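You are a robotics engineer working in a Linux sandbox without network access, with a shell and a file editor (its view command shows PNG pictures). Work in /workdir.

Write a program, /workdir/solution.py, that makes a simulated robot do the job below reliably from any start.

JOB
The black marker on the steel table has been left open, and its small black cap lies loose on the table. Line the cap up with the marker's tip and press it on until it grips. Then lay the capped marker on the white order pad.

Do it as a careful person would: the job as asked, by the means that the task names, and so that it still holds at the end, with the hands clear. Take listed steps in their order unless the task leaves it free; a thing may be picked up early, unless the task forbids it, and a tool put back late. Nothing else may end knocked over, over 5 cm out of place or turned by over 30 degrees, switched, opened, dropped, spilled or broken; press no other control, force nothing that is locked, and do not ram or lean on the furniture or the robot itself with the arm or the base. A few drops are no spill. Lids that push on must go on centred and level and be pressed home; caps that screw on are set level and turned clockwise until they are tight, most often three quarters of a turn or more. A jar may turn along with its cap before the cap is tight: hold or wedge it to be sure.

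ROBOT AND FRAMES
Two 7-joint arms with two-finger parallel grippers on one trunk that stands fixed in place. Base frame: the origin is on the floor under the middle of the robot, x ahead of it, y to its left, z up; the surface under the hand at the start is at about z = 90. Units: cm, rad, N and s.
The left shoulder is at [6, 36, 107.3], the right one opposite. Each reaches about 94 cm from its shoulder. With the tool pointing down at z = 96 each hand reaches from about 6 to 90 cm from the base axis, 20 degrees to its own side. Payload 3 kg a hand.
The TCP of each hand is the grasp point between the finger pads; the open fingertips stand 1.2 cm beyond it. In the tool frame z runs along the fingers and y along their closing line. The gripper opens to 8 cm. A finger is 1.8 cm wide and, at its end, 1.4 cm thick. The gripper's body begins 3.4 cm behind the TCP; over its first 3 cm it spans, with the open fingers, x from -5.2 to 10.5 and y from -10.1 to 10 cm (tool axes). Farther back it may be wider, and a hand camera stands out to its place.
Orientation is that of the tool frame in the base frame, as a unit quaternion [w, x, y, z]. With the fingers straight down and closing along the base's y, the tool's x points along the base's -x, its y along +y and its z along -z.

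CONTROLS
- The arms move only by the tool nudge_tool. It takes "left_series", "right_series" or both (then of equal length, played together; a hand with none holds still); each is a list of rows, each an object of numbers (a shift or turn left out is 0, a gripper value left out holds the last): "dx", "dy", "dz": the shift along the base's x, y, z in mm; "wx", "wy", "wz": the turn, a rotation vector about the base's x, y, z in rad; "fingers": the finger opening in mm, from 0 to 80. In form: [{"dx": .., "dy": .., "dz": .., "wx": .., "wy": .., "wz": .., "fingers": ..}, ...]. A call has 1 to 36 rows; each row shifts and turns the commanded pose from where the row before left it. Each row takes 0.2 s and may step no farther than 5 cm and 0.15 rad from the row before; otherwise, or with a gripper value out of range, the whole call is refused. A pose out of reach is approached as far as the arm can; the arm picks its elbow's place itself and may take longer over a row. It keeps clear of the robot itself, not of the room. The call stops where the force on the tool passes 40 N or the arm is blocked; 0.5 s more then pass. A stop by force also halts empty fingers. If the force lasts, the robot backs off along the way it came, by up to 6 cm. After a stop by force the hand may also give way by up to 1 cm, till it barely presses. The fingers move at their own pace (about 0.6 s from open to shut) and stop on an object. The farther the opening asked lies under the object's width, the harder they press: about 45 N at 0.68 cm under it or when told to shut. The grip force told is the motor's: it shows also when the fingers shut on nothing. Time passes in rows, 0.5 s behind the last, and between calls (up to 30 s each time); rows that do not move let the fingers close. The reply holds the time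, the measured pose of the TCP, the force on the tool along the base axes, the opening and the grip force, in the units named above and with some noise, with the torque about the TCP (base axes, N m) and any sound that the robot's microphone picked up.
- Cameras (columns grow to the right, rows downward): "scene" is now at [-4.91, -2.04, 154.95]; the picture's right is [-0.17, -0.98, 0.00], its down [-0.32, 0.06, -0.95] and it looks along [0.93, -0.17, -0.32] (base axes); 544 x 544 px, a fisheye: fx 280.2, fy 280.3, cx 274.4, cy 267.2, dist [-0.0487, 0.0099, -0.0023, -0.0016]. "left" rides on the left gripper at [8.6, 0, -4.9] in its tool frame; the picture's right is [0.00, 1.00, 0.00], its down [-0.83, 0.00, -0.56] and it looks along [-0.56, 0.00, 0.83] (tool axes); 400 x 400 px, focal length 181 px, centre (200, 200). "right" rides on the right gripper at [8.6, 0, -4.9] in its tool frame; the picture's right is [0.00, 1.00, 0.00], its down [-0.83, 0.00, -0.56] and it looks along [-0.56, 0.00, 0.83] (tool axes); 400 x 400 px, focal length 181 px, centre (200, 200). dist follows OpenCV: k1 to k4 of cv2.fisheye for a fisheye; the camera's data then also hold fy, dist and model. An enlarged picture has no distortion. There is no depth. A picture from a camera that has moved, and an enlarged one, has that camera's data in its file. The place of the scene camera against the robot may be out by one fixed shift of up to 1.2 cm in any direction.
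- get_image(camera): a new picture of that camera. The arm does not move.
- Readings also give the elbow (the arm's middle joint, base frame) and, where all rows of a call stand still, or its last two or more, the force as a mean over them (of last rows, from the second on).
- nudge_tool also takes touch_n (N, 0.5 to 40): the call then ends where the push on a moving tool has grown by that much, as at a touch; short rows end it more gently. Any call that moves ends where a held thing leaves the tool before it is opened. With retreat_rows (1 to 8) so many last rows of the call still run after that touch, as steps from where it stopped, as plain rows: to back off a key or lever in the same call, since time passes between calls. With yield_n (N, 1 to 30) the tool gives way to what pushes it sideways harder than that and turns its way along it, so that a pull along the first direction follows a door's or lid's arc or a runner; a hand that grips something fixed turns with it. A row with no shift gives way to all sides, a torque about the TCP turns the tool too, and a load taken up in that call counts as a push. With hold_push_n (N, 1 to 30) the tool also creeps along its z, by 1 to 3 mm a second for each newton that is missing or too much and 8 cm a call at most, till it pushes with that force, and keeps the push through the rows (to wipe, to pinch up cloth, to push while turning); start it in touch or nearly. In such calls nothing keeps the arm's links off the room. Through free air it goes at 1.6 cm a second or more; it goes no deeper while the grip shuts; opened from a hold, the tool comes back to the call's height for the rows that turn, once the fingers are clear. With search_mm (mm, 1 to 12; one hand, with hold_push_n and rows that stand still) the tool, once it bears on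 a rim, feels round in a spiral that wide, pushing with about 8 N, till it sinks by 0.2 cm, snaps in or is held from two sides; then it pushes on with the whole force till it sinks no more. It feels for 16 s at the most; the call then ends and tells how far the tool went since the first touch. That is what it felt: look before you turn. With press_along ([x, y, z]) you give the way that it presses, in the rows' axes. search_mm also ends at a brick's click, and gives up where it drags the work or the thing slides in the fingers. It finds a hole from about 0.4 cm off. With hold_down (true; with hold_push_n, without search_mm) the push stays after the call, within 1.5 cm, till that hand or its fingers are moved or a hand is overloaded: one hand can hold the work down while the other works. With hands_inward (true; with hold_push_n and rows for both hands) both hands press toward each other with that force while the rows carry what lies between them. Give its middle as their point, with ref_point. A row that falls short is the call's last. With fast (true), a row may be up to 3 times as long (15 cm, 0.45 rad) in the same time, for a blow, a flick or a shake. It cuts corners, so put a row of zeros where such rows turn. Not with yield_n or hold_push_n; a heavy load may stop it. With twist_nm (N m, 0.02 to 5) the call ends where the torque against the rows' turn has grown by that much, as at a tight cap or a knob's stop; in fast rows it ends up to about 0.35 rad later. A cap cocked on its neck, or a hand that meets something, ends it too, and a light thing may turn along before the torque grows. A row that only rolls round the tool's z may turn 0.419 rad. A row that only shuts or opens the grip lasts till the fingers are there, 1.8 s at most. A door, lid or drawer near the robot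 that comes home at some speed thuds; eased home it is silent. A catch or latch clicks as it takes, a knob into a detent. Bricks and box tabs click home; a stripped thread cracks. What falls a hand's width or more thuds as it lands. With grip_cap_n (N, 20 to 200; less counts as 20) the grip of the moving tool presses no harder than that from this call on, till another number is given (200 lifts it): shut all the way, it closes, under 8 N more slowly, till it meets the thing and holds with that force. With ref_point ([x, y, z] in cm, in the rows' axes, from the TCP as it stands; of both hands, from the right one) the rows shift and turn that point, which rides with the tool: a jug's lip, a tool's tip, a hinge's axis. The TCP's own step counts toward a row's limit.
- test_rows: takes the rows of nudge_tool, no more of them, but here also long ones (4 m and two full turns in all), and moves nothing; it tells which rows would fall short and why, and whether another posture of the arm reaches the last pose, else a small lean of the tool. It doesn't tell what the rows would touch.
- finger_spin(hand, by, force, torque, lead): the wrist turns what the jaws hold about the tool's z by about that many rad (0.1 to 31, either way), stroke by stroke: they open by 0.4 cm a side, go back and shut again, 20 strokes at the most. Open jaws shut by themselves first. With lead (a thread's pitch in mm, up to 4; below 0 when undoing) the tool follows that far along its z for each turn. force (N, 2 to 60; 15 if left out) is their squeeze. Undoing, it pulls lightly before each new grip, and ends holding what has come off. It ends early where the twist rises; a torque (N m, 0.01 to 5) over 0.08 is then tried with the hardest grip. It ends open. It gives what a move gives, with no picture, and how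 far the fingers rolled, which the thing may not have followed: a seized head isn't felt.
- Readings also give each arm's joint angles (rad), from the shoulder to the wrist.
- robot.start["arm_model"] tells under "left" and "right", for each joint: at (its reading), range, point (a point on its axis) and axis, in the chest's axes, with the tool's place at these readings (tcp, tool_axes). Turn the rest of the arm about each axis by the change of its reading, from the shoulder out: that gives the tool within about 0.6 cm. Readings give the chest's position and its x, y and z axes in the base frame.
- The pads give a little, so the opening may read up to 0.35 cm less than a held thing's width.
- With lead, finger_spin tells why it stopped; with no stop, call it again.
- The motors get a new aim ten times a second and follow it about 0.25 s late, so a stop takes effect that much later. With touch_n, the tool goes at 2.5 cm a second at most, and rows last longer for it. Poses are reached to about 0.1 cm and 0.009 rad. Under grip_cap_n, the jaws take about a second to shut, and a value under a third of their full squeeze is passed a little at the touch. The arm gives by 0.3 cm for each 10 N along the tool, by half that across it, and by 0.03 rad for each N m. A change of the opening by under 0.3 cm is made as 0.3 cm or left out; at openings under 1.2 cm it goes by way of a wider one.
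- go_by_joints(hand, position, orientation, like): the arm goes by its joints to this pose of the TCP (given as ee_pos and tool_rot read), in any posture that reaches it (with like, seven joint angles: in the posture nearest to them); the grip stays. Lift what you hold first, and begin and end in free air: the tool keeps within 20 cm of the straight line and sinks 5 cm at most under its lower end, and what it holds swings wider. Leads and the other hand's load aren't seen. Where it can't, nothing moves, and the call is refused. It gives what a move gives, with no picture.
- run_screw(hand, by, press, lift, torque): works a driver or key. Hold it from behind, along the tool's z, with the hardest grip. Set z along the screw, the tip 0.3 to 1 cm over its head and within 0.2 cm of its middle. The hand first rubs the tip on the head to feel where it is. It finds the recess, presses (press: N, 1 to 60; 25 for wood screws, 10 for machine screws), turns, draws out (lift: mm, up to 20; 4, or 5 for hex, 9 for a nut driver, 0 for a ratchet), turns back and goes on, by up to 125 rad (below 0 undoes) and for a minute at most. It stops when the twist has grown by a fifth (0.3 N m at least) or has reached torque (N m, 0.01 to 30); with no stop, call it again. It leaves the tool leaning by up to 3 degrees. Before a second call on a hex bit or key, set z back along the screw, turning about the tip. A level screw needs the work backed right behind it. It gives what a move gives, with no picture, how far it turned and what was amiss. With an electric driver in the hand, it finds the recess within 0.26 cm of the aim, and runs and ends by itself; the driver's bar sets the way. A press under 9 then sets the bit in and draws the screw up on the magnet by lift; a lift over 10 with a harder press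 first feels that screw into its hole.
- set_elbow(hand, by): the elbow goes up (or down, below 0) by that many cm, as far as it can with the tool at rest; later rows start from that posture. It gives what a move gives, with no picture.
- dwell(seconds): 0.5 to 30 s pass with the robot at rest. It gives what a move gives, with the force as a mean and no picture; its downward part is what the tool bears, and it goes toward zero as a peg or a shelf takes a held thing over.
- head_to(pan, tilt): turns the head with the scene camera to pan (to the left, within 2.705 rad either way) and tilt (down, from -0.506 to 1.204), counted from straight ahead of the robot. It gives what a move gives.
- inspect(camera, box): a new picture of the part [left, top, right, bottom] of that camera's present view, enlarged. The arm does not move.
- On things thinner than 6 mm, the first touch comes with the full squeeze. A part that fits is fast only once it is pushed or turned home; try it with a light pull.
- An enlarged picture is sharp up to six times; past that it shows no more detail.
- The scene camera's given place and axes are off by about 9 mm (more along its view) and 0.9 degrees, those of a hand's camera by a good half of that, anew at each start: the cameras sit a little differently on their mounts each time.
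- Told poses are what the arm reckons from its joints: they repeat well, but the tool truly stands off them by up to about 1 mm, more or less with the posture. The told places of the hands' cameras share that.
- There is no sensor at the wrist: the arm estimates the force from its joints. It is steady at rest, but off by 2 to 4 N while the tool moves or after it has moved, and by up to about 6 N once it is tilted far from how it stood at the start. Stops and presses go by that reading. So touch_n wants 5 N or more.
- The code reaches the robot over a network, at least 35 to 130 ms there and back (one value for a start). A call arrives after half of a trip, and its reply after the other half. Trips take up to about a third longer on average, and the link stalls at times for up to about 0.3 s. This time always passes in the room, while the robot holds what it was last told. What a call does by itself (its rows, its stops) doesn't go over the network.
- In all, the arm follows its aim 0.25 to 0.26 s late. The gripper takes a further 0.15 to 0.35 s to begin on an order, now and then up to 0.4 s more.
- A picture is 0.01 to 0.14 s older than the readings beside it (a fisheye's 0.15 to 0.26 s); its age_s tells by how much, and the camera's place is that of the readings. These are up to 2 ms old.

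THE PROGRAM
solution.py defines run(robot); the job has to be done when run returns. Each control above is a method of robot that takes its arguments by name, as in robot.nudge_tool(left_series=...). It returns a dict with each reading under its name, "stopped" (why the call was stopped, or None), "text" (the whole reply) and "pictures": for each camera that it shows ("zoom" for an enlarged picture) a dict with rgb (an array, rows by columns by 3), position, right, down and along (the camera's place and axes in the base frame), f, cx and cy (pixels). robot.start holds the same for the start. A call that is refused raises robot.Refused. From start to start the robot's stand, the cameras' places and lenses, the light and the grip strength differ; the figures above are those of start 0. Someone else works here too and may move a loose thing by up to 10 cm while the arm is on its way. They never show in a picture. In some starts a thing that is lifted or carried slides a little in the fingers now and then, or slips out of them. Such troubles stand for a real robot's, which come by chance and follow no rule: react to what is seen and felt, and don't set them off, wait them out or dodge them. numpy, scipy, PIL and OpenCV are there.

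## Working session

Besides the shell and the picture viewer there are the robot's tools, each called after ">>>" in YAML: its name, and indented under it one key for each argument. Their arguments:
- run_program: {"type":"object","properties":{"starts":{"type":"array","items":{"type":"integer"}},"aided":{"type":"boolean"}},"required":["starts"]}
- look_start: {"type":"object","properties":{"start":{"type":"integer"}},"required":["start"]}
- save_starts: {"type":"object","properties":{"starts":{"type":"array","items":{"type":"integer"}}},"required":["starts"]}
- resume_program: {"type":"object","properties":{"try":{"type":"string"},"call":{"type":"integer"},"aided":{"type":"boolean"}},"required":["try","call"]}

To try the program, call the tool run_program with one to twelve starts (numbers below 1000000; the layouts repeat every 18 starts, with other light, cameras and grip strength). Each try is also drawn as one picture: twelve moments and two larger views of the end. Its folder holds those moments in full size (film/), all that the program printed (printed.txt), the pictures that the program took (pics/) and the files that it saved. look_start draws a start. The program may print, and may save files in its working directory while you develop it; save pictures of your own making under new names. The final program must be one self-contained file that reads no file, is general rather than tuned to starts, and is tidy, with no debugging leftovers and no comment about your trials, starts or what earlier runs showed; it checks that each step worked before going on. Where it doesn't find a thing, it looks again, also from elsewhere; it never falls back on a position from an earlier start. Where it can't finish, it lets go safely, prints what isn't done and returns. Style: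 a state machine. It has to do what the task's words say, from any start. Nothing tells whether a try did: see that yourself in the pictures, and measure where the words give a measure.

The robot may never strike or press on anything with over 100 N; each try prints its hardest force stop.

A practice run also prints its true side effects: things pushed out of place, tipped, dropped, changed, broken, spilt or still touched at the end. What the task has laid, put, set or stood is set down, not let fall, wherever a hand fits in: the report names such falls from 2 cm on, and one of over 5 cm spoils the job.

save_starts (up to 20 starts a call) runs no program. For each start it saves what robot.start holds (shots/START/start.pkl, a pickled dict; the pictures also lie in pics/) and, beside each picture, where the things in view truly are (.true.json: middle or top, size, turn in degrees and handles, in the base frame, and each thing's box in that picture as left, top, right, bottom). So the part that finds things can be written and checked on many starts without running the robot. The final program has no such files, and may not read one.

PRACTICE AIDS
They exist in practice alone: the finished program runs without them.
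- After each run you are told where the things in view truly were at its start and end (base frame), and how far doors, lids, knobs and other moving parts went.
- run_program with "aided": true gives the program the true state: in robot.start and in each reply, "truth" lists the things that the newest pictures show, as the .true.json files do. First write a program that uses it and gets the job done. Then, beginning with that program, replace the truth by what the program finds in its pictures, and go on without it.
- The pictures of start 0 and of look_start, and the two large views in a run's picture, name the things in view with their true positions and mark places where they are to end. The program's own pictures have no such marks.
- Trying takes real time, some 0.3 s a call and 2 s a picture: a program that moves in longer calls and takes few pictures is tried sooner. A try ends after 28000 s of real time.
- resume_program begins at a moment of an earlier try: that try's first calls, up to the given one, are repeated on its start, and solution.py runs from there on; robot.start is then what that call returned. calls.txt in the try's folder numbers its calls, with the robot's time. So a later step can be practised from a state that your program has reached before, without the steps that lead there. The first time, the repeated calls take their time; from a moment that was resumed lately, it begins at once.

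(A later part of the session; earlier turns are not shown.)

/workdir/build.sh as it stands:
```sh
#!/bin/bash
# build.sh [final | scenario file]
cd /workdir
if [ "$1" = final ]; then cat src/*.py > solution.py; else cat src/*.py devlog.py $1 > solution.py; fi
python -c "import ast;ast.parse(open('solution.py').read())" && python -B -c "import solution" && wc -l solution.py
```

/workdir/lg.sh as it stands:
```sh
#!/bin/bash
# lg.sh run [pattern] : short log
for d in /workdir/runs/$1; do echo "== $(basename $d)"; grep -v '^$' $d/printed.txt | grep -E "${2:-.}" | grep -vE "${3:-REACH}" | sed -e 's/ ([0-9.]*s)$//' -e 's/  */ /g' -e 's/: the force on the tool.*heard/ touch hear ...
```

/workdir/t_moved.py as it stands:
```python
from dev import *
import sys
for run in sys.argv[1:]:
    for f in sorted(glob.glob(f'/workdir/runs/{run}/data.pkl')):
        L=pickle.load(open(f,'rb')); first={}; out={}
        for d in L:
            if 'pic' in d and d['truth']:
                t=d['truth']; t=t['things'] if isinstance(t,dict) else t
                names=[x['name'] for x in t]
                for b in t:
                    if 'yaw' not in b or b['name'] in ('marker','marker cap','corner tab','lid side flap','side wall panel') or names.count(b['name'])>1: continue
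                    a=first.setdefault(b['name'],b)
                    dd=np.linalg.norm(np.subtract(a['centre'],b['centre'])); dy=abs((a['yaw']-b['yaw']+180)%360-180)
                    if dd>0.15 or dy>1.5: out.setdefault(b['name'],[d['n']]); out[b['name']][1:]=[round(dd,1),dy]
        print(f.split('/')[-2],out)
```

>>> run_program:
  starts: [139,140,141,142,143,144,145,146,147,148]
  aided: true

```text
start 139: the program ran to its end; ended at 157 s after 135 calls; force stops 0; side effects: none; picture: runs/031_start139/film.png
truly, at the start (base frame, cm): marker middle [69.3, -9.5, 90.7], turned -78.0 degrees; order pad middle [65.8, 11.8, 90.7], turned -66.0 degrees; box lid middle [62.9, 33.2, 96.1], turned to 98.4 degrees (shut 98.0, open 0.0); fried-chicken box middle [65.8, 34.4, 95.9], turned -67.0 degrees; side wall panel middle [51.6, -27.9, 92.5], turned to -0.0 degrees (shut 80.0, open 0.0); side wall panel middle [51.8, -27.8, 92.5], turned to -0.0 degrees (shut 80.0, open 0.0); side wall panel middle [51.5, -28.4, 92.3], turned to 0.0 degrees (shut 80.0, open 0.0); corner tab middle [59.8, -23.5, 92.5], turned to 0.0 degrees (shut 89.0, open 0.0); corner tab middle [60.0, -23.4, 92.5], turned to -0.0 degrees (shut 89.0, open 0.0); fried-chicken box middle [80.4, 40.0, 98.2], turned 54.0 degrees; corner tab middle [43.5, -31.7, 92.5], turned to 0.0 degrees (shut 89.0, open 0.0); corner tab middle [43.7, -32.1, 92.4], turned to 0.0 degrees (shut 89.0, open 0.0); corner tab middle [43.3, -32.0, 92.5], turned to 0.0 degrees (shut 89.0, open 0.0); blue-backed box blank middle [57.3, -39.0, 92.5], turned -63.0 degrees; corner tab middle [43.2, -32.5, 92.3], turned to 0.0 degrees (shut 89.0, open 0.0); back wall panel middle [65.4,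 -34.8, 92.5], turned to -0.1 degrees (shut 83.0, open 0.0)
truly, at the end (base frame, cm): marker middle [64.5, 11.5, 91.5], turned -101.0 degrees; order pad middle [65.9, 11.9, 90.7], turned -66.0 degrees; corner tab middle [43.3, -32.0, 92.5], turned to 0.0 degrees (shut 89.0, open 0.0); corner tab middle [43.5, -31.7, 92.5], turned to 0.0 degrees (shut 89.0, open 0.0); corner tab middle [43.2, -32.5, 92.3], turned to 0.0 degrees (shut 89.0, open 0.0); side wall panel middle [51.6, -27.9, 92.5], turned to -0.0 degrees (shut 80.0, open 0.0); side wall panel middle [51.8, -27.8, 92.5], turned to -0.0 degrees (shut 80.0, open 0.0); box lid middle [62.9, 33.2, 96.1], turned to 98.4 degrees (shut 98.0, open 0.0); front wall panel middle [49.1, -43.1, 92.5], turned to 0.0 degrees (shut 83.0, open 0.0); front wall panel middle [49.0, -43.4, 92.3], turned to 0.0 degrees (shut 83.0, open 0.0); blue-backed box blank middle [57.3, -39.0, 92.5], turned -63.0 degrees; fried-chicken box middle [65.8, 34.4, 95.9], turned -67.0 degrees; corner tab middle [59.8, -23.5, 92.5], turned to 0.0 degrees (shut 89.0, open 0.0); stiff spare blank middle [63.4, -35.8, 91.9], turned -62.0 degrees; stiff spare blank middle [63.6, -35.8, 92.0], turned -61.0 degrees; lid side flap middle [68.5, 25.8, 96.5], turned to 99.4 degrees (shut 104.0, open 0.0)
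truly, parts that move: box lid turns from 98 (shut) to 0 (open) degrees: 98.4 at the start, 98.4 to 98.4 on the way, 98.4 at the end; side wall panel turns from 80 (shut) to 0 (open) degrees: -0 at the start, -0 to -0 on the way, -0 at the end; side wall panel turns from 80 (shut) to 0 (open) degrees: -0 at the start, -0 to -0 on the way, -0 at the end; side wall panel turns from 80 (shut) to 0 (open) degrees: 0 at the start, 0 to 0 on the way, 0 at the end; corner tab turns from 89 (shut) to 0 (open) degrees: 0 at the start, 0 to 0 on the way, 0 at the end; corner tab turns from 89 (shut) to 0 (open) degrees: -0 at the start, -0 to -0 on the way, -0 at the end; corner tab turns from 89 (shut) to 0 (open) degrees: 0 at the start, 0 to 0 on the way, 0 at the end; corner tab turns from 89 (shut) to 0 (open) degrees: 0 at the start, 0 to 0 on the way, 0 at the end

start 140: the program ran to its end; ended at 153 s after 129 calls; force stops 0; side effects: none; picture: runs/031_start140/film.png
truly, at the start (base frame, cm): marker middle [69.3, -9.5, 90.7], turned -78.0 degrees; order pad middle [65.8, 11.8, 90.7], turned -66.0 degrees; box lid middle [62.9, 33.2, 96.1], turned to 98.4 degrees (shut 98.0, open 0.0); fried-chicken box middle [65.8, 34.4, 95.9], turned -67.0 degrees; side wall panel middle [51.6, -27.9, 92.5], turned to -0.0 degrees (shut 80.0, open 0.0); side wall panel middle [51.8, -27.8, 92.5], turned to -0.0 degrees (shut 80.0, open 0.0); side wall panel middle [51.5, -28.4, 92.3], turned to 0.0 degrees (shut 80.0, open 0.0); corner tab middle [59.8, -23.5, 92.5], turned to 0.0 degrees (shut 89.0, open 0.0); corner tab middle [43.5, -31.7, 92.5], turned to 0.0 degrees (shut 89.0, open 0.0); corner tab middle [43.7, -32.1, 92.4], turned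 to 0.0 degrees (shut 89.0, open 0.0); corner tab middle [43.3, -32.0, 92.5], turned to 0.0 degrees (shut 89.0, open 0.0); corner tab middle [43.2, -32.5, 92.3], turned to 0.0 degrees (shut 89.0, open 0.0); blue-backed box blank middle [57.3, -39.0, 92.5], turned -63.0 degrees; stiff spare blank middle [63.6, -36.1, 92.2], turned -62.0 degrees; stiff spare blank middle [63.4, -35.8, 91.9], turned -62.0 degrees; stiff spare blank middle [63.6, -35.8, 92.0], turned -61.0 degrees
truly, at the end (base frame, cm): marker middle [64.9, 11.6, 91.5], turned -101.0 degrees; order pad middle [65.9, 11.8, 90.7], turned -66.0 degrees; corner tab middle [43.3, -32.0, 92.5], turned to 0.0 degrees (shut 89.0, open 0.0); corner tab middle [43.5, -31.7, 92.5], turned to 0.0 degrees (shut 89.0, open 0.0); corner tab middle [43.2, -32.5, 92.3], turned to 0.0 degrees (shut 89.0, open 0.0); side wall panel middle [51.6, -27.9, 92.5], turned to -0.0 degrees (shut 80.0, open 0.0); side wall panel middle [51.8, -27.8, 92.5], turned to -0.0 degrees (shut 80.0, open 0.0); box lid middle [62.9, 33.2, 96.1], turned to 98.4 degrees (shut 98.0, open 0.0); front wall panel middle [49.1, -43.1, 92.5], turned to 0.0 degrees (shut 83.0, open 0.0); front wall panel middle [49.0, -43.4, 92.3], turned to 0.0 degrees (shut 83.0, open 0.0); blue-backed box blank middle [57.3, -39.0, 92.5], turned -63.0 degrees; fried-chicken box middle [65.8, 34.4, 95.9], turned -67.0 degrees; corner tab middle [59.8, -23.5, 92.5], turned to 0.0 degrees (shut 89.0, open 0.0); stiff spare blank middle [63.6, -36.1, 92.2], turned -62.0 degrees; stiff spare blank middle [63.4, -35.8, 91.9], turned -62.0 degrees; stiff spare blank middle [63.6, -35.8, 92.0], turned -61.0 degrees
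truly, parts that move: box lid turns from 98 (shut) to 0 (open) degrees: 98.4 at the start, 98.4 to 98.4 on the way, 98.4 at the end; side wall panel turns from 80 (shut) to 0 (open) degrees: -0 at the start, -0 to -0 on the way, -0 at the end; side wall panel turns from 80 (shut) to 0 (open) degrees: -0 at the start, -0 to -0 on the way, -0 at the end; side wall panel turns from 80 (shut) to 0 (open) degrees: 0 at the start, 0 to 0 on the way, 0 at the end; corner tab turns from 89 (shut) to 0 (open) degrees: 0 at the start, 0 to 0 on the way, 0 at the end; corner tab turns from 89 (shut) to 0 (open) degrees: 0 at the start, 0 to 0 on the way, 0 at the end; corner tab turns from 89 (shut) to 0 (open) degrees: 0 at the start, 0 to 0 on the way, 0 at the end; corner tab turns from 89 (shut) to 0 (open) degrees: 0 at the start, 0 to 0 on the way, 0 at the end

start 141: the program ran to its end; ended at 206 s after 193 calls; force stops 0; side effects: none; picture: runs/031_start141/film.png
truly, at the start (base frame, cm): marker middle [69.3, -9.5, 90.7], turned -78.0 degrees; order pad middle [65.8, 11.8, 90.7], turned -66.0 degrees; box lid middle [62.9, 33.2, 96.1], turned to 98.4 degrees (shut 98.0, open 0.0); fried-chicken box middle [65.8, 34.4, 95.9], turned -67.0 degrees; side wall panel middle [51.6, -27.9, 92.5], turned to -0.0 degrees (shut 80.0, open 0.0); side wall panel middle [51.8, -27.8, 92.5], turned to -0.0 degrees (shut 80.0, open 0.0); side wall panel middle [51.5, -28.4, 92.3], turned to 0.0 degrees (shut 80.0, open 0.0); corner tab middle [59.8, -23.5, 92.5], turned to 0.0 degrees (shut 89.0, open 0.0); corner tab middle [60.0, -23.5, 92.5], turned to -0.0 degrees (shut 89.0, open 0.0); corner tab middle [43.5, -31.7, 92.5], turned to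 0.0 degrees (shut 89.0, open 0.0); corner tab middle [43.7, -32.1, 92.4], turned to 0.0 degrees (shut 89.0, open 0.0); corner tab middle [43.3, -32.0, 92.5], turned to 0.0 degrees (shut 89.0, open 0.0); corner tab middle [43.2, -32.5, 92.3], turned to 0.0 degrees (shut 89.0, open 0.0); blue-backed box blank middle [57.3, -39.0, 92.5], turned -63.0 degrees; back wall panel middle [65.4, -34.8, 92.5], turned to -0.1 degrees (shut 83.0, open 0.0); stiff spare blank middle [63.6, -36.1, 92.2], turned -62.0 degrees
truly, at the end (base frame, cm): marker middle [64.0, 11.3, 91.5], turned 76.0 degrees; order pad middle [65.9, 11.9, 90.7], turned -66.0 degrees; corner tab middle [43.3, -32.0, 92.5], turned to 0.0 degrees (shut 89.0, open 0.0); corner tab middle [43.5, -31.7, 92.5], turned to 0.0 degrees (shut 89.0, open 0.0); corner tab middle [43.7, -32.1, 92.4], turned to 0.0 degrees (shut 89.0, open 0.0); corner tab middle [43.2, -32.5, 92.3], turned to 0.0 degrees (shut 89.0, open 0.0); side wall panel middle [51.6, -27.9, 92.5], turned to -0.0 degrees (shut 80.0, open 0.0); side wall panel middle [51.8, -27.8, 92.5], turned to -0.0 degrees (shut 80.0, open 0.0); box lid middle [62.9, 33.2, 96.1], turned to 98.4 degrees (shut 98.0, open 0.0); front wall panel middle [49.1, -43.1, 92.5], turned to 0.0 degrees (shut 83.0, open 0.0); front wall panel middle [49.0, -43.5, 92.3], turned to 0.0 degrees (shut 83.0, open 0.0); blue-backed box blank middle [57.3, -39.0, 92.5], turned -63.0 degrees; fried-chicken box middle [65.8, 34.4, 95.9], turned -67.0 degrees; corner tab middle [59.8, -23.5, 92.5], turned to 0.0 degrees (shut 89.0, open 0.0); stiff spare blank middle [63.6, -36.1, 92.2], turned -62.0 degrees; stiff spare blank middle [63.4, -35.9, 91.9], turned -62.0 degrees
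truly, parts that move: box lid turns from 98 (shut) to 0 (open) degrees: 98.4 at the start, 98.4 to 98.4 on the way, 98.4 at the end; side wall panel turns from 80 (shut) to 0 (open) degrees: -0 at the start, -0 to -0 on the way, -0 at the end; side wall panel turns from 80 (shut) to 0 (open) degrees: -0 at the start, -0 to -0 on the way, -0 at the end; side wall panel turns from 80 (shut) to 0 (open) degrees: 0 at the start, 0 to 0 on the way, -0 at the end; corner tab turns from 89 (shut) to 0 (open) degrees: 0 at the start, 0 to 0 on the way, 0 at the end; corner tab turns from 89 (shut) to 0 (open) degrees: -0 at the start, -0 to -0 on the way, -0 at the end; corner tab turns from 89 (shut) to 0 (open) degrees: 0 at the start, 0 to 0 on the way, 0 at the end; corner tab turns from 89 (shut) to 0 (open) degrees: 0 at the start, 0 to 0 on the way, 0 at the end

start 142: the program ran to its end; ended at 166 s after 141 calls; force stops 0; side effects: none; picture: runs/031_start142/film.png
truly, at the start (base frame, cm): marker middle [69.3, -9.5, 90.7], turned -78.0 degrees; order pad middle [65.8, 11.8, 90.7], turned -66.0 degrees; corner tab middle [59.8, -23.5, 92.5], turned to 0.0 degrees (shut 89.0, open 0.0); corner tab middle [60.0, -23.5, 92.5], turned to -0.0 degrees (shut 89.0, open 0.0); side wall panel middle [52.1, -28.1, 92.4], turned to -0.0 degrees (shut 80.0, open 0.0); side wall panel middle [51.8, -27.8, 92.5], turned to -0.0 degrees (shut 80.0, open 0.0); side wall panel middle [51.6, -27.9, 92.5], turned to -0.0 degrees (shut 80.0, open 0.0); side wall panel middle [51.7, -28.2, 92.3], turned to -0.0 degrees (shut 80.0, open 0.0); side wall panel middle [51.5, -28.4, 92.3], turned to 0.0 degrees (shut 80.0, open 0.0); back wall panel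 middle [65.4, -34.8, 92.5], turned to -0.1 degrees (shut 83.0, open 0.0); lid side flap middle [67.7, -19.8, 92.5], turned to -0.0 degrees (shut 101.0, open 0.0); lid side flap middle [67.6, -20.1, 92.3], turned to 0.0 degrees (shut 101.0, open 0.0); lid side flap middle [68.0, -20.4, 92.3], turned to -0.0 degrees (shut 101.0, open 0.0); stiff spare blank middle [63.6, -36.1, 92.2], turned -62.0 degrees; stiff spare blank middle [63.6, -35.8, 92.0], turned -61.0 degrees; stiff spare blank middle [63.4, -35.9, 91.9], turned -62.0 degrees
truly, at the end (base frame, cm): marker middle [64.0, 11.5, 91.5], turned -104.0 degrees; order pad middle [65.9, 11.8, 90.7], turned -66.0 degrees; corner tab middle [43.3, -32.0, 92.5], turned to 0.0 degrees (shut 89.0, open 0.0); corner tab middle [43.5, -31.7, 92.5], turned to 0.0 degrees (shut 89.0, open 0.0); corner tab middle [43.2, -32.5, 92.3], turned to 0.0 degrees (shut 89.0, open 0.0); side wall panel middle [51.6, -27.9, 92.5], turned to -0.0 degrees (shut 80.0, open 0.0); side wall panel middle [51.8, -27.8, 92.5], turned to -0.0 degrees (shut 80.0, open 0.0); box lid middle [62.9, 33.2, 96.1], turned to 98.4 degrees (shut 98.0, open 0.0); front wall panel middle [49.1, -43.1, 92.5], turned to 0.0 degrees (shut 83.0, open 0.0); front wall panel middle [49.0, -43.5, 92.3], turned to 0.0 degrees (shut 83.0, open 0.0); blue-backed box blank middle [57.3, -39.0, 92.5], turned -63.0 degrees; fried-chicken box middle [65.8, 34.4, 95.9], turned -67.0 degrees; corner tab middle [59.8, -23.5, 92.5], turned to 0.0 degrees (shut 89.0, open 0.0); stiff spare blank middle [63.6, -36.1, 92.2], turned -62.0 degrees; stiff spare blank middle [63.4, -35.9, 91.9], turned -62.0 degrees; stiff spare blank middle [63.6, -35.8, 92.0], turned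 -61.0 degrees
truly, parts that move: corner tab turns from 89 (shut) to 0 (open) degrees: 0 at the start, 0 to 0 on the way, 0 at the end; corner tab turns from 89 (shut) to 0 (open) degrees: -0 at the start, -0 to -0 on the way, -0 at the end; side wall panel turns from 80 (shut) to 0 (open) degrees: -0 at the start, -0 to -0 on the way, -0 at the end; side wall panel turns from 80 (shut) to 0 (open) degrees: -0 at the start, -0 to -0 on the way, -0 at the end; side wall panel turns from 80 (shut) to 0 (open) degrees: -0 at the start, -0 to -0 on the way, -0 at the end; side wall panel turns from 80 (shut) to 0 (open) degrees: -0 at the start, -0 to -0 on the way, -0 at the end; side wall panel turns from 80 (shut) to 0 (open) degrees: 0 at the start, 0 to 0 on the way, 0 at the end; back wall panel turns from 83 (shut) to 0 (open) degrees: -0.1 at the start, -0.1 to -0.1 on the way, -0.1 at the end

start 143: the program ran to its end; ended at 152 s after 134 calls; force stops 0; side effects: none; picture: runs/031_start143/film.png
truly, at the start (base frame, cm): marker middle [69.3, -9.5, 90.7], turned -78.0 degrees; order pad middle [65.8, 11.8, 90.7], turned -66.0 degrees; box lid middle [62.9, 33.2, 96.1], turned to 98.4 degrees (shut 98.0, open 0.0); corner tab middle [59.8, -23.5, 92.5], turned to 0.0 degrees (shut 89.0, open 0.0); corner tab middle [60.0, -23.5, 92.5], turned to -0.0 degrees (shut 89.0, open 0.0); corner tab middle [59.9, -24.0, 92.3], turned to -0.0 degrees (shut 89.0, open 0.0); corner tab middle [59.6, -23.9, 92.3], turned to 0.0 degrees (shut 89.0, open 0.0); fried-chicken box middle [65.8, 34.4, 95.9], turned -67.0 degrees; lid side flap middle [67.7, -19.8, 92.5], turned to -0.0 degrees (shut 101.0, open 0.0); lid side flap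 middle [67.6, -20.1, 92.3], turned to 0.0 degrees (shut 101.0, open 0.0); lid side flap middle [68.0, -20.4, 92.3], turned to -0.0 degrees (shut 101.0, open 0.0); side wall panel middle [51.8, -27.8, 92.5], turned to -0.0 degrees (shut 80.0, open 0.0); side wall panel middle [52.1, -28.1, 92.4], turned to -0.0 degrees (shut 80.0, open 0.0); side wall panel middle [51.6, -27.9, 92.5], turned to -0.0 degrees (shut 80.0, open 0.0); side wall panel middle [51.5, -28.4, 92.3], turned to 0.0 degrees (shut 80.0, open 0.0); marker cap middle [62.1, -6.0, 92.1], turned -90.0 degrees
truly, at the end (base frame, cm): marker middle [64.5, 11.2, 91.5], turned -94.0 degrees; order pad middle [65.9, 11.9, 90.7], turned -66.0 degrees; corner tab middle [43.3, -32.0, 92.5], turned to 0.0 degrees (shut 89.0, open 0.0); corner tab middle [43.5, -31.7, 92.5], turned to 0.0 degrees (shut 89.0, open 0.0); corner tab middle [43.2, -32.5, 92.3], turned to 0.0 degrees (shut 89.0, open 0.0); side wall panel middle [51.6, -27.9, 92.5], turned to -0.0 degrees (shut 80.0, open 0.0); side wall panel middle [51.8, -27.8, 92.5], turned to -0.0 degrees (shut 80.0, open 0.0); box lid middle [62.9, 33.2, 96.1], turned to 98.4 degrees (shut 98.0, open 0.0); front wall panel middle [49.1, -43.1, 92.5], turned to 0.0 degrees (shut 83.0, open 0.0); front wall panel middle [49.0, -43.5, 92.3], turned to 0.0 degrees (shut 83.0, open 0.0); blue-backed box blank middle [57.3, -39.0, 92.5], turned -63.0 degrees; fried-chicken box middle [65.8, 34.4, 95.9], turned -67.0 degrees; corner tab middle [59.8, -23.5, 92.5], turned to 0.0 degrees (shut 89.0, open 0.0); stiff spare blank middle [63.4, -35.9, 91.9], turned -62.0 degrees; stiff spare blank middle [63.6, -35.8, 92.0], turned -61.0 degrees; stiff spare blank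 middle [63.5, -36.3, 91.6], turned -64.0 degrees
truly, parts that move: box lid turns from 98 (shut) to 0 (open) degrees: 98.4 at the start, 98.4 to 98.4 on the way, 98.4 at the end; corner tab turns from 89 (shut) to 0 (open) degrees: 0 at the start, 0 to 0 on the way, 0 at the end; corner tab turns from 89 (shut) to 0 (open) degrees: -0 at the start, -0 to -0 on the way, -0 at the end; corner tab turns from 89 (shut) to 0 (open) degrees: -0 at the start, -0 to -0 on the way, -0 at the end; corner tab turns from 89 (shut) to 0 (open) degrees: 0 at the start, 0 to 0 on the way, 0 at the end; lid side flap turns from 101 (shut) to 0 (open) degrees: -0 at the start, -0 to -0 on the way, -0 at the end; lid side flap turns from 101 (shut) to 0 (open) degrees: 0 at the start, 0 to 0 on the way, 0 at the end; lid side flap turns from 101 (shut) to 0 (open) degrees: -0 at the start, -0 to -0 on the way, -0 at the end

start 144: the program ran to its end; ended at 162 s after 139 calls; force stops 0; side effects: none; picture: runs/031_start144/film.png
truly, at the start (base frame, cm): marker middle [69.3, -14.5, 90.7], turned -78.0 degrees; order pad middle [65.8, 6.8, 90.7], turned -66.0 degrees; box lid middle [62.9, 28.2, 96.1], turned to 98.4 degrees (shut 98.0, open 0.0); fried-chicken box middle [65.8, 29.4, 95.9], turned -67.0 degrees; fried-chicken box middle [80.4, 35.0, 98.2], turned 54.0 degrees; lid side flap middle [78.8, 26.5, 90.8], turned to 1.3 degrees (shut 104.0, open 0.0); side wall panel middle [51.6, -32.9, 92.5], turned to -0.0 degrees (shut 80.0, open 0.0); side wall panel middle [51.8, -32.8, 92.5], turned to -0.0 degrees (shut 80.0, open 0.0); fried-chicken box middle [86.5, 22.9, 99.5], turned 7.0 degrees; lid side flap middle [80.5, 25.2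, 91.3], turned to -0.2 degrees (shut 104.0, open 0.0); side wall panel middle [51.5, -33.4, 92.3], turned to 0.0 degrees (shut 80.0, open 0.0); fried-chicken box middle [81.7, 10.4, 97.9], turned -44.0 degrees; corner tab middle [59.8, -28.5, 92.5], turned to 0.0 degrees (shut 89.0, open 0.0); fried-chicken box middle [80.0, 43.5, 98.7], turned 80.0 degrees; fried-chicken box middle [87.5, 16.5, 99.9], turned -3.0 degrees; corner tab middle [43.5, -36.7, 92.5], turned to 0.0 degrees (shut 89.0, open 0.0)
truly, at the end (base frame, cm): marker middle [64.3, 6.5, 91.5], turned -102.0 degrees; order pad middle [65.9, 6.9, 90.7], turned -66.0 degrees; corner tab middle [43.3, -37.0, 92.5], turned to 0.0 degrees (shut 89.0, open 0.0); corner tab middle [43.5, -36.7, 92.5], turned to 0.0 degrees (shut 89.0, open 0.0); side wall panel middle [51.6, -32.9, 92.5], turned to -0.0 degrees (shut 80.0, open 0.0); side wall panel middle [51.8, -32.8, 92.5], turned to -0.0 degrees (shut 80.0, open 0.0); corner tab middle [43.2, -37.5, 92.3], turned to 0.0 degrees (shut 89.0, open 0.0); box lid middle [62.9, 28.2, 96.1], turned to 98.4 degrees (shut 98.0, open 0.0); corner tab middle [59.8, -28.5, 92.5], turned to 0.0 degrees (shut 89.0, open 0.0); front wall panel middle [49.1, -48.1, 92.5], turned to 0.0 degrees (shut 83.0, open 0.0); blue-backed box blank middle [57.3, -44.0, 92.5], turned -63.0 degrees; fried-chicken box middle [65.8, 29.4, 95.9], turned -67.0 degrees; front wall panel middle [49.0, -48.5, 92.3], turned to 0.0 degrees (shut 83.0, open 0.0); stiff spare blank middle [63.4, -40.9, 91.9], turned -62.0 degrees; stiff spare blank middle [63.6, -40.8, 92.0], turned -61.0 degrees; stiff spare blank middle [63.5, -41.3, 91.6], turned -64.0 degrees
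truly, parts that move: box lid turns from 98 (shut) to 0 (open) degrees: 98.4 at the start, 98.4 to 98.4 on the way, 98.4 at the end; lid side flap turns from 104 (shut) to 0 (open) degrees: 1.3 at the start, 1.3 to 1.3 on the way, 1.3 at the end; side wall panel turns from 80 (shut) to 0 (open) degrees: -0 at the start, -0 to -0 on the way, -0 at the end; side wall panel turns from 80 (shut) to 0 (open) degrees: -0 at the start, -0 to -0 on the way, -0 at the end; lid side flap turns from 104 (shut) to 0 (open) degrees: -0.2 at the start, -0.2 to -0.2 on the way, -0.2 at the end; side wall panel turns from 80 (shut) to 0 (open) degrees: 0 at the start, 0 to 0 on the way, 0 at the end; corner tab turns from 89 (shut) to 0 (open) degrees: 0 at the start, 0 to 0 on the way, 0 at the end; corner tab turns from 89 (shut) to 0 (open) degrees: 0 at the start, 0 to 0 on the way, 0 at the end

start 145: the program ran to its end; ended at 162 s after 140 calls; force stops 0; side effects: none; picture: runs/031_start145/film.png
truly, at the start (base frame, cm): marker middle [74.3, -9.5, 90.7], turned -78.0 degrees; order pad middle [70.8, 11.8, 90.7], turned -66.0 degrees; box lid middle [67.9, 33.2, 96.1], turned to 98.4 degrees (shut 98.0, open 0.0); fried-chicken box middle [70.8, 34.4, 95.9], turned -67.0 degrees; side wall panel middle [56.6, -27.9, 92.5], turned to -0.0 degrees (shut 80.0, open 0.0); side wall panel middle [56.8, -27.8, 92.5], turned to -0.0 degrees (shut 80.0, open 0.0); side wall panel middle [56.5, -28.4, 92.3], turned to 0.0 degrees (shut 80.0, open 0.0); corner tab middle [64.8, -23.5, 92.5], turned to 0.0 degrees (shut 89.0, open 0.0); corner tab middle [65.0, -23.4, 92.5], turned to -0.0 degrees (shut 89.0, open 0.0); fried-chicken box middle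 [86.7, 15.5, 97.9], turned -44.0 degrees; blue-backed box blank middle [62.3, -39.0, 92.5], turned -63.0 degrees; back wall panel middle [70.4, -34.8, 92.5], turned to -0.1 degrees (shut 83.0, open 0.0); corner tab middle [48.7, -32.1, 92.4], turned to 0.0 degrees (shut 89.0, open 0.0); corner tab middle [48.5, -31.7, 92.5], turned to 0.0 degrees (shut 89.0, open 0.0); stiff spare blank middle [68.6, -36.1, 92.2], turned -62.0 degrees; corner tab middle [48.3, -32.0, 92.5], turned to 0.0 degrees (shut 89.0, open 0.0)
truly, at the end (base frame, cm): marker middle [69.7, 12.4, 91.5], turned -87.0 degrees; order pad middle [70.9, 11.9, 90.7], turned -66.0 degrees; corner tab middle [48.3, -32.0, 92.5], turned to 0.0 degrees (shut 89.0, open 0.0); corner tab middle [48.5, -31.7, 92.5], turned to 0.0 degrees (shut 89.0, open 0.0); side wall panel middle [56.6, -27.9, 92.5], turned to -0.0 degrees (shut 80.0, open 0.0); front wall panel middle [54.1, -43.1, 92.5], turned to 0.0 degrees (shut 83.0, open 0.0); front wall panel middle [54.0, -43.4, 92.3], turned to 0.0 degrees (shut 83.0, open 0.0); box lid middle [67.9, 33.2, 96.1], turned to 98.4 degrees (shut 98.0, open 0.0); blue-backed box blank middle [62.3, -39.0, 92.5], turned -63.0 degrees; corner tab middle [64.8, -23.5, 92.5], turned to 0.0 degrees (shut 89.0, open 0.0); fried-chicken box middle [70.8, 34.4, 95.9], turned -67.0 degrees; stiff spare blank middle [68.4, -35.8, 91.9], turned -62.0 degrees; stiff spare blank middle [68.6, -35.8, 92.0], turned -61.0 degrees; stiff spare blank middle [68.5, -36.3, 91.6], turned -64.0 degrees; stiff spare blank middle [68.3, -35.8, 91.1], turned -62.0 degrees; stiff spare blank middle [68.5, -35.7, 91.2], turned -62.0 degrees
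truly, parts that move: box lid turns from 98 (shut) to 0 (open) degrees: 98.4 at the start, 98.4 to 98.4 on the way, 98.4 at the end; side wall panel turns from 80 (shut) to 0 (open) degrees: -0 at the start, -0 to -0 on the way, -0 at the end; side wall panel turns from 80 (shut) to 0 (open) degrees: -0 at the start, -0 to -0 on the way, -0 at the end; side wall panel turns from 80 (shut) to 0 (open) degrees: 0 at the start, 0 to 0 on the way, 0 at the end; corner tab turns from 89 (shut) to 0 (open) degrees: 0 at the start, 0 to 0 on the way, 0 at the end; corner tab turns from 89 (shut) to 0 (open) degrees: -0 at the start, -0 to -0 on the way, -0 at the end; back wall panel turns from 83 (shut) to 0 (open) degrees: -0.1 at the start, -0.1 to -0.1 on the way, -0.1 at the end; corner tab turns from 89 (shut) to 0 (open) degrees: 0 at the start, 0 to 0 on the way, 0 at the end

start 146: the program ran to its end; ended at 159 s after 138 calls; force stops 0; side effects: none; picture: runs/031_start146/film.png
truly, at the start (base frame, cm): marker middle [69.3, -9.5, 90.7], turned -78.0 degrees; order pad middle [65.8, 11.8, 90.7], turned -66.0 degrees; box lid middle [62.9, 33.2, 96.1], turned to 98.4 degrees (shut 98.0, open 0.0); fried-chicken box middle [65.8, 34.4, 95.9], turned -67.0 degrees; bottle cap middle [75.9, 1.7, 108.5], turned -70.0 degrees; fried-chicken box middle [81.7, 15.4, 97.9], turned -44.0 degrees; fried-chicken box middle [85.9, 17.3, 99.4], turned -21.0 degrees; side wall panel middle [51.6, -27.9, 92.5], turned to -0.0 degrees (shut 80.0, open 0.0); fried-chicken box middle [86.5, 27.9, 99.5], turned 7.0 degrees; side wall panel middle [51.8, -27.8, 92.5], turned to -0.0 degrees (shut 80.0, open 0.0); fried-chicken box middle [87.5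, 21.5, 99.9], turned -3.0 degrees; corner tab middle [59.8, -23.5, 92.5], turned to 0.0 degrees (shut 89.0, open 0.0); side wall panel middle [51.5, -28.4, 92.3], turned to 0.0 degrees (shut 80.0, open 0.0); fried-chicken box middle [80.4, 40.0, 98.2], turned 54.0 degrees; lid side flap middle [78.8, 31.5, 90.8], turned to 1.3 degrees (shut 104.0, open 0.0); lid side flap middle [80.5, 30.2, 91.3], turned to -0.2 degrees (shut 104.0, open 0.0)
truly, at the end (base frame, cm): marker middle [64.6, 11.3, 91.5], turned -66.0 degrees; order pad middle [65.9, 11.9, 90.7], turned -66.0 degrees; corner tab middle [43.3, -32.0, 92.5], turned to 0.0 degrees (shut 89.0, open 0.0); corner tab middle [43.5, -31.7, 92.5], turned to 0.0 degrees (shut 89.0, open 0.0); corner tab middle [43.2, -32.5, 92.3], turned to 0.0 degrees (shut 89.0, open 0.0); side wall panel middle [51.6, -27.9, 92.5], turned to -0.0 degrees (shut 80.0, open 0.0); side wall panel middle [51.8, -27.8, 92.5], turned to -0.0 degrees (shut 80.0, open 0.0); box lid middle [62.9, 33.2, 96.1], turned to 98.4 degrees (shut 98.0, open 0.0); front wall panel middle [49.1, -43.1, 92.5], turned to 0.0 degrees (shut 83.0, open 0.0); front wall panel middle [49.0, -43.5, 92.3], turned to 0.0 degrees (shut 83.0, open 0.0); blue-backed box blank middle [57.3, -39.0, 92.5], turned -63.0 degrees; fried-chicken box middle [65.8, 34.4, 95.9], turned -67.0 degrees; corner tab middle [59.8, -23.5, 92.5], turned to 0.0 degrees (shut 89.0, open 0.0); stiff spare blank middle [63.6, -36.1, 92.2], turned -62.0 degrees; stiff spare blank middle [63.4, -35.9, 91.9], turned -62.0 degrees; lid side flap middle [68.5, 25.8, 96.5], turned to 99.4 degrees (shut 104.0, open 0.0)
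truly, parts that move: box lid turns from 98 (shut) to 0 (open) degrees: 98.4 at the start, 98.4 to 98.4 on the way, 98.4 at the end; side wall panel turns from 80 (shut) to 0 (open) degrees: -0 at the start, -0 to -0 on the way, -0 at the end; side wall panel turns from 80 (shut) to 0 (open) degrees: -0 at the start, -0 to -0 on the way, -0 at the end; corner tab turns from 89 (shut) to 0 (open) degrees: 0 at the start, 0 to 0 on the way, 0 at the end; side wall panel turns from 80 (shut) to 0 (open) degrees: 0 at the start, 0 to 0 on the way, 0 at the end; lid side flap turns from 104 (shut) to 0 (open) degrees: 1.3 at the start, 1.3 to 1.3 on the way, 1.3 at the end; lid side flap turns from 104 (shut) to 0 (open) degrees: -0.2 at the start, -0.2 to -0.2 on the way, -0.2 at the end; corner tab turns from 89 (shut) to 0 (open) degrees: 0 at the start, 0 to 0 on the way, 0 at the end

start 147: the program ran to its end; ended at 154 s after 138 calls; force stops 0; side effects: none; picture: runs/031_start147/film.png
truly, at the start (base frame, cm): marker middle [69.3, -14.5, 90.7], turned -78.0 degrees; order pad middle [65.8, 6.8, 90.7], turned -66.0 degrees; box lid middle [62.9, 28.2, 96.1], turned to 98.4 degrees (shut 98.0, open 0.0); fried-chicken box middle [65.8, 29.4, 95.9], turned -67.0 degrees; lid side flap middle [68.5, 20.8, 96.5], turned to 99.4 degrees (shut 104.0, open 0.0); side wall panel middle [51.6, -32.9, 92.5], turned to -0.0 degrees (shut 80.0, open 0.0); side wall panel middle [51.8, -32.8, 92.5], turned to -0.0 degrees (shut 80.0, open 0.0); side wall panel middle [51.5, -33.4, 92.3], turned to 0.0 degrees (shut 80.0, open 0.0); corner tab middle [59.8, -28.5, 92.5], turned to 0.0 degrees (shut 89.0, open 0.0); fried-chicken box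 middle [80.4, 35.0, 98.2], turned 54.0 degrees; corner tab middle [43.5, -36.7, 92.5], turned to 0.0 degrees (shut 89.0, open 0.0); corner tab middle [43.3, -37.0, 92.5], turned to 0.0 degrees (shut 89.0, open 0.0); corner tab middle [43.7, -37.1, 92.4], turned to 0.0 degrees (shut 89.0, open 0.0); corner tab middle [43.2, -37.5, 92.3], turned to 0.0 degrees (shut 89.0, open 0.0); marker cap middle [62.1, -11.0, 92.1], turned -90.0 degrees; fried-chicken box middle [86.5, 22.9, 99.5], turned 7.0 degrees
truly, at the end (base frame, cm): marker middle [64.1, 6.8, 91.5], turned -96.0 degrees; order pad middle [65.8, 6.8, 90.7], turned -66.0 degrees; corner tab middle [43.3, -37.0, 92.5], turned to 0.0 degrees (shut 89.0, open 0.0); corner tab middle [43.5, -36.7, 92.5], turned to 0.0 degrees (shut 89.0, open 0.0); side wall panel middle [51.6, -32.9, 92.5], turned to -0.0 degrees (shut 80.0, open 0.0); side wall panel middle [51.8, -32.8, 92.5], turned to -0.0 degrees (shut 80.0, open 0.0); corner tab middle [43.2, -37.5, 92.3], turned to 0.0 degrees (shut 89.0, open 0.0); box lid middle [62.9, 28.2, 96.1], turned to 98.4 degrees (shut 98.0, open 0.0); corner tab middle [59.8, -28.5, 92.5], turned to 0.0 degrees (shut 89.0, open 0.0); front wall panel middle [49.1, -48.1, 92.5], turned to 0.0 degrees (shut 83.0, open 0.0); blue-backed box blank middle [57.3, -44.0, 92.5], turned -63.0 degrees; fried-chicken box middle [65.8, 29.4, 95.9], turned -67.0 degrees; front wall panel middle [49.0, -48.5, 92.3], turned to 0.0 degrees (shut 83.0, open 0.0); stiff spare blank middle [63.4, -40.9, 91.9], turned -62.0 degrees; stiff spare blank middle [63.6, -40.8, 92.0], turned -61.0 degrees; stiff spare blank middle [63.5, -41.3, 91.6], turned -64.0 degrees
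truly, parts that move: box lid turns from 98 (shut) to 0 (open) degrees: 98.4 at the start, 98.4 to 98.4 on the way, 98.4 at the end; lid side flap turns from 104 (shut) to 0 (open) degrees: 99.4 at the start, 99.4 to 99.4 on the way, 99.4 at the end; side wall panel turns from 80 (shut) to 0 (open) degrees: -0 at the start, -0 to -0 on the way, -0 at the end; side wall panel turns from 80 (shut) to 0 (open) degrees: -0 at the start, -0 to -0 on the way, -0 at the end; side wall panel turns from 80 (shut) to 0 (open) degrees: 0 at the start, 0 to 0 on the way, 0 at the end; corner tab turns from 89 (shut) to 0 (open) degrees: 0 at the start, 0 to 0 on the way, 0 at the end; corner tab turns from 89 (shut) to 0 (open) degrees: 0 at the start, 0 to 0 on the way, 0 at the end; corner tab turns from 89 (shut) to 0 (open) degrees: 0 at the start, 0 to 0 on the way, 0 at the end

start 148: the program ran to its end; ended at 164 s after 151 calls; force stops 0; side effects: none; picture: runs/031_start148/film.png
truly, at the start (base frame, cm): marker middle [74.3, -9.5, 90.7], turned -78.0 degrees; order pad middle [70.8, 11.8, 90.7], turned -66.0 degrees; side wall panel middle [56.6, -27.9, 92.5], turned to -0.0 degrees (shut 80.0, open 0.0); side wall panel middle [56.8, -27.8, 92.5], turned to -0.0 degrees (shut 80.0, open 0.0); side wall panel middle [56.7, -28.2, 92.3], turned to -0.0 degrees (shut 80.0, open 0.0); side wall panel middle [56.5, -28.4, 92.3], turned to 0.0 degrees (shut 80.0, open 0.0); corner tab middle [48.5, -31.7, 92.5], turned to 0.0 degrees (shut 89.0, open 0.0); corner tab middle [48.7, -32.1, 92.4], turned to 0.0 degrees (shut 89.0, open 0.0); corner tab middle [48.3, -32.0, 92.5], turned to 0.0 degrees (shut 89.0, open 0.0); corner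 tab middle [48.2, -32.5, 92.3], turned to 0.0 degrees (shut 89.0, open 0.0); corner tab middle [64.8, -23.5, 92.5], turned to 0.0 degrees (shut 89.0, open 0.0); corner tab middle [65.0, -23.4, 92.5], turned to -0.0 degrees (shut 89.0, open 0.0); blue-backed box blank middle [62.3, -39.0, 92.5], turned -63.0 degrees; front wall panel middle [54.2, -43.0, 92.5], turned to 0.0 degrees (shut 83.0, open 0.0); front wall panel middle [54.1, -43.1, 92.5], turned to 0.0 degrees (shut 83.0, open 0.0); front wall panel middle [54.0, -43.4, 92.3], turned to 0.0 degrees (shut 83.0, open 0.0)
truly, at the end (base frame, cm): marker middle [68.7, 11.2, 91.5], turned -95.0 degrees; order pad middle [70.9, 11.9, 90.7], turned -66.0 degrees; corner tab middle [48.3, -32.0, 92.5], turned to 0.0 degrees (shut 89.0, open 0.0); corner tab middle [48.5, -31.7, 92.5], turned to 0.0 degrees (shut 89.0, open 0.0); corner tab middle [48.2, -32.5, 92.3], turned to 0.0 degrees (shut 89.0, open 0.0); side wall panel middle [56.6, -27.9, 92.5], turned to -0.0 degrees (shut 80.0, open 0.0); side wall panel middle [56.8, -27.8, 92.5], turned to -0.0 degrees (shut 80.0, open 0.0); front wall panel middle [54.1, -43.1, 92.5], turned to 0.0 degrees (shut 83.0, open 0.0); front wall panel middle [54.0, -43.4, 92.3], turned to 0.0 degrees (shut 83.0, open 0.0); box lid middle [67.9, 33.2, 96.1], turned to 98.4 degrees (shut 98.0, open 0.0); blue-backed box blank middle [62.3, -39.0, 92.5], turned -63.0 degrees; corner tab middle [64.8, -23.5, 92.5], turned to 0.0 degrees (shut 89.0, open 0.0); fried-chicken box middle [70.8, 34.4, 95.9], turned -67.0 degrees; stiff spare blank middle [68.6, -36.1, 92.2], turned -62.0 degrees; stiff spare blank middle [68.4, -35.8, 91.9], turned -62.0 degrees; stiff spare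 blank middle [68.6, -35.8, 92.0], turned -61.0 degrees
truly, parts that move: side wall panel turns from 80 (shut) to 0 (open) degrees: -0 at the start, -0 to -0 on the way, -0 at the end; side wall panel turns from 80 (shut) to 0 (open) degrees: -0 at the start, -0 to -0 on the way, -0 at the end; side wall panel turns from 80 (shut) to 0 (open) degrees: -0 at the start, -0 to -0 on the way, -0 at the end; side wall panel turns from 80 (shut) to 0 (open) degrees: 0 at the start, 0 to 0 on the way, 0 at the end; corner tab turns from 89 (shut) to 0 (open) degrees: 0 at the start, 0 to 0 on the way, 0 at the end; corner tab turns from 89 (shut) to 0 (open) degrees: 0 at the start, 0 to 0 on the way, 0 at the end; corner tab turns from 89 (shut) to 0 (open) degrees: 0 at the start, 0 to 0 on the way, 0 at the end; corner tab turns from 89 (shut) to 0 (open) degrees: 0 at the start, 0 to 0 on the way, 0 at the end
```

```bash
cd /workdir; W=150 ./lg.sh '031_start*' '^[A-Z]|EXC' 'REACH'; python t_moved.py '031*'; W=170 ./lg.sh '031_start141' 'pick_up|let_go|==>|hover|look_closely' 'REACH'
```

```text
== 031_start139
The capped marker lies on the order pad.
== 031_start140
The capped marker lies on the order pad.
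== 031_start141
The capped marker lies on the order pad.
== 031_start142
The capped marker lies on the order pad.
== 031_start143
The capped marker lies on the order pad.
== 031_start144
The capped marker lies on the order pad.
== 031_start145
The capped marker lies on the order pad.
== 031_start146
The capped marker lies on the order pad.
== 031_start147
The capped marker lies on the order pad.
== 031_start148
The capped marker lies on the order pad.
031_start139 {}
031_start140 {'stiff spare blank': [83, np.float64(0.8), 1.0]}
031_start141 {}
031_start142 {}
031_start143 {}
031_start144 {}
031_start145 {'fried-chicken box': [27, np.float64(24.8), 23.0], 'stiff spare blank': [88, np.float64(1.8), 1.0]}
031_start146 {}
031_start147 {}
031_start148 {}
== 031_start141
 [5 #8] prepare ==> SURVEY
 [22 #28] survey ==> TAKE_CAP
 [38 #34] hover left cost 0.0 [62.23 -5.86 93.3 ] r[0. 0. 0.] open 4.0 usable True clear 1.4
 [38 #35] look_closely CAP [62.22 -5.95 92.11] stand sh 0.97 TRUE ker[69.3, -9.5, 90.7]-78.0/90 cap[62.1, -6.0, 92.1]-90.0/0
 [39 #38] hover left cost 0.0 [62.22 -5.95 93.3 ] r[0. 0. 0.] open 4.0 usable True clear 1.3
 [42 #40] look_closely CAP [62.22 -5.96 92.18] stand sh 0.98 TRUE ker[76.9, -14.4, 90.7]106.0/90 cap[62.1, -6.0, 92.1]-90.0/0
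 [46 #42] pick_up left gap 1.75 F 26.3 grip [0. 0. 3.38] [0. 0. 1.]
 [46 #42] take_cap ==> TAKE_MARKER
 [57 #53] hover right cost 1.5 [66.92 -9.94 91.4 ] r[ 0. 0. 12.] open 4.0 usable True clear 0.7
 [57 #54] look_closely MARKER [ 70.82 -10.97 90.46] -165 sh 0.03 TRUE ker[76.9, -14.4, 90.7]106.0/90 cap[62.3, 15.7, 96.8]-36.0/1
 [75 #71] hover right cost 13.1 [ 78.07 -13.9 91.53] r[ 1. -10. 16.] open 4.0 usable False clear -0.0
 [75 #72] look_closely MARKER [ 76.95 -14.33 90.93] 17 sh 0.88 TRUE ker[76.9, -14.4, 90.7]106.0/90 cap[62.2, 15.7, 96.8]-37.0/1
 [78 #78] hover right cost 13.1 [ 78.2 -13.96 91.53] r[ 1. -10. 17.] open 4.0 usable False clear -0.1
 [84 #81] pick_up right gap 1.36 F 26.0 grip [-1.95 0. 0.98] [-0.98 0. 0.19]
 [100 #98] let_go right MARKER [62.25 -6.5 90.93] 46 sh 1.00
 [100 #98] take_marker ==> TAKE_MARKER
 [105 #109] hover right cost 0.8 [61.49 -7.29 91.4 ] r[ 0. 0. 46.] open 4.0 usable True clear 1.5
 [105 #110] look_closely MARKER [62.22 -6.53 90.96] 46 sh 0.95 TRUE ker[62.2, -6.6, 90.7]136.0/90 cap[65.3, 18.5, 101.8]-60.0/0
 [107 #113] hover right cost 0.8 [61.45 -7.32 91.4 ] r[ 0. 0. 46.] open 4.0 usable True clear 1.5
 [110 #115] look_closely MARKER [62.25 -6.53 90.86] 46 sh 0.77 TRUE ker[62.2, -6.6, 90.7]136.0/90 cap[65.3, 18.5, 101.8]-60.0/0
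 [114 #117] pick_up right gap 1.36 F 26.3 grip [-4.51 0. 0.49] [-1. 0. 0.01]
 [114 #117] take_marker ==> LINE_UP
 [134 #138] line_up ==> PRESS
 [158 #152] press ==> RELEASE
 [162 #154] release ==> LAY_DOWN
 [187 #177] let_go right CAPPED [64.22 11.16 91.78] -14 sh 1.00
 [187 #177] lay_down ==> CHECK
 [206 #193] check ==> END
```

View /workdir/runs/031_start141/film.png

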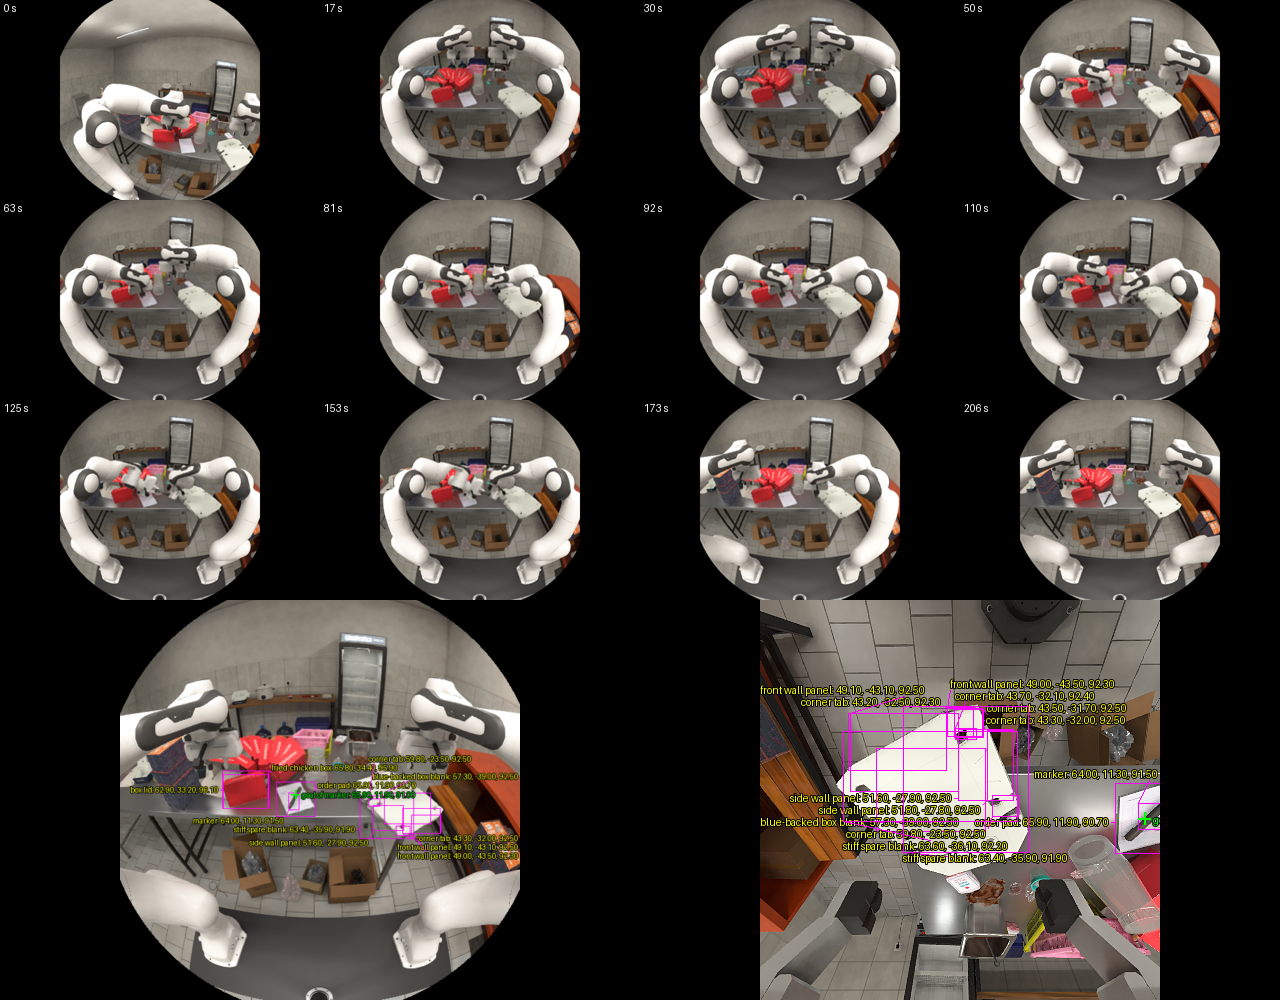

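```bash
cd /workdir && ./build.sh final && grep -nE "truth|pickle|open\(|print\(|start [0-9]|trial|debug" solution.py; md5sum solution.py; cp solution.py /tmp/final_v1.py
```

```text
1687 solution.py
1425:                print(f'{state.name}: {trouble}')
1637:        print('The capped marker lies on the order pad.')
1681:        print('Not done:', 'laying the marker on the order pad.' if self.is_capped()
b645a8ac7bb9ead5a5d93aeb30c1d7e4  solution.py
```

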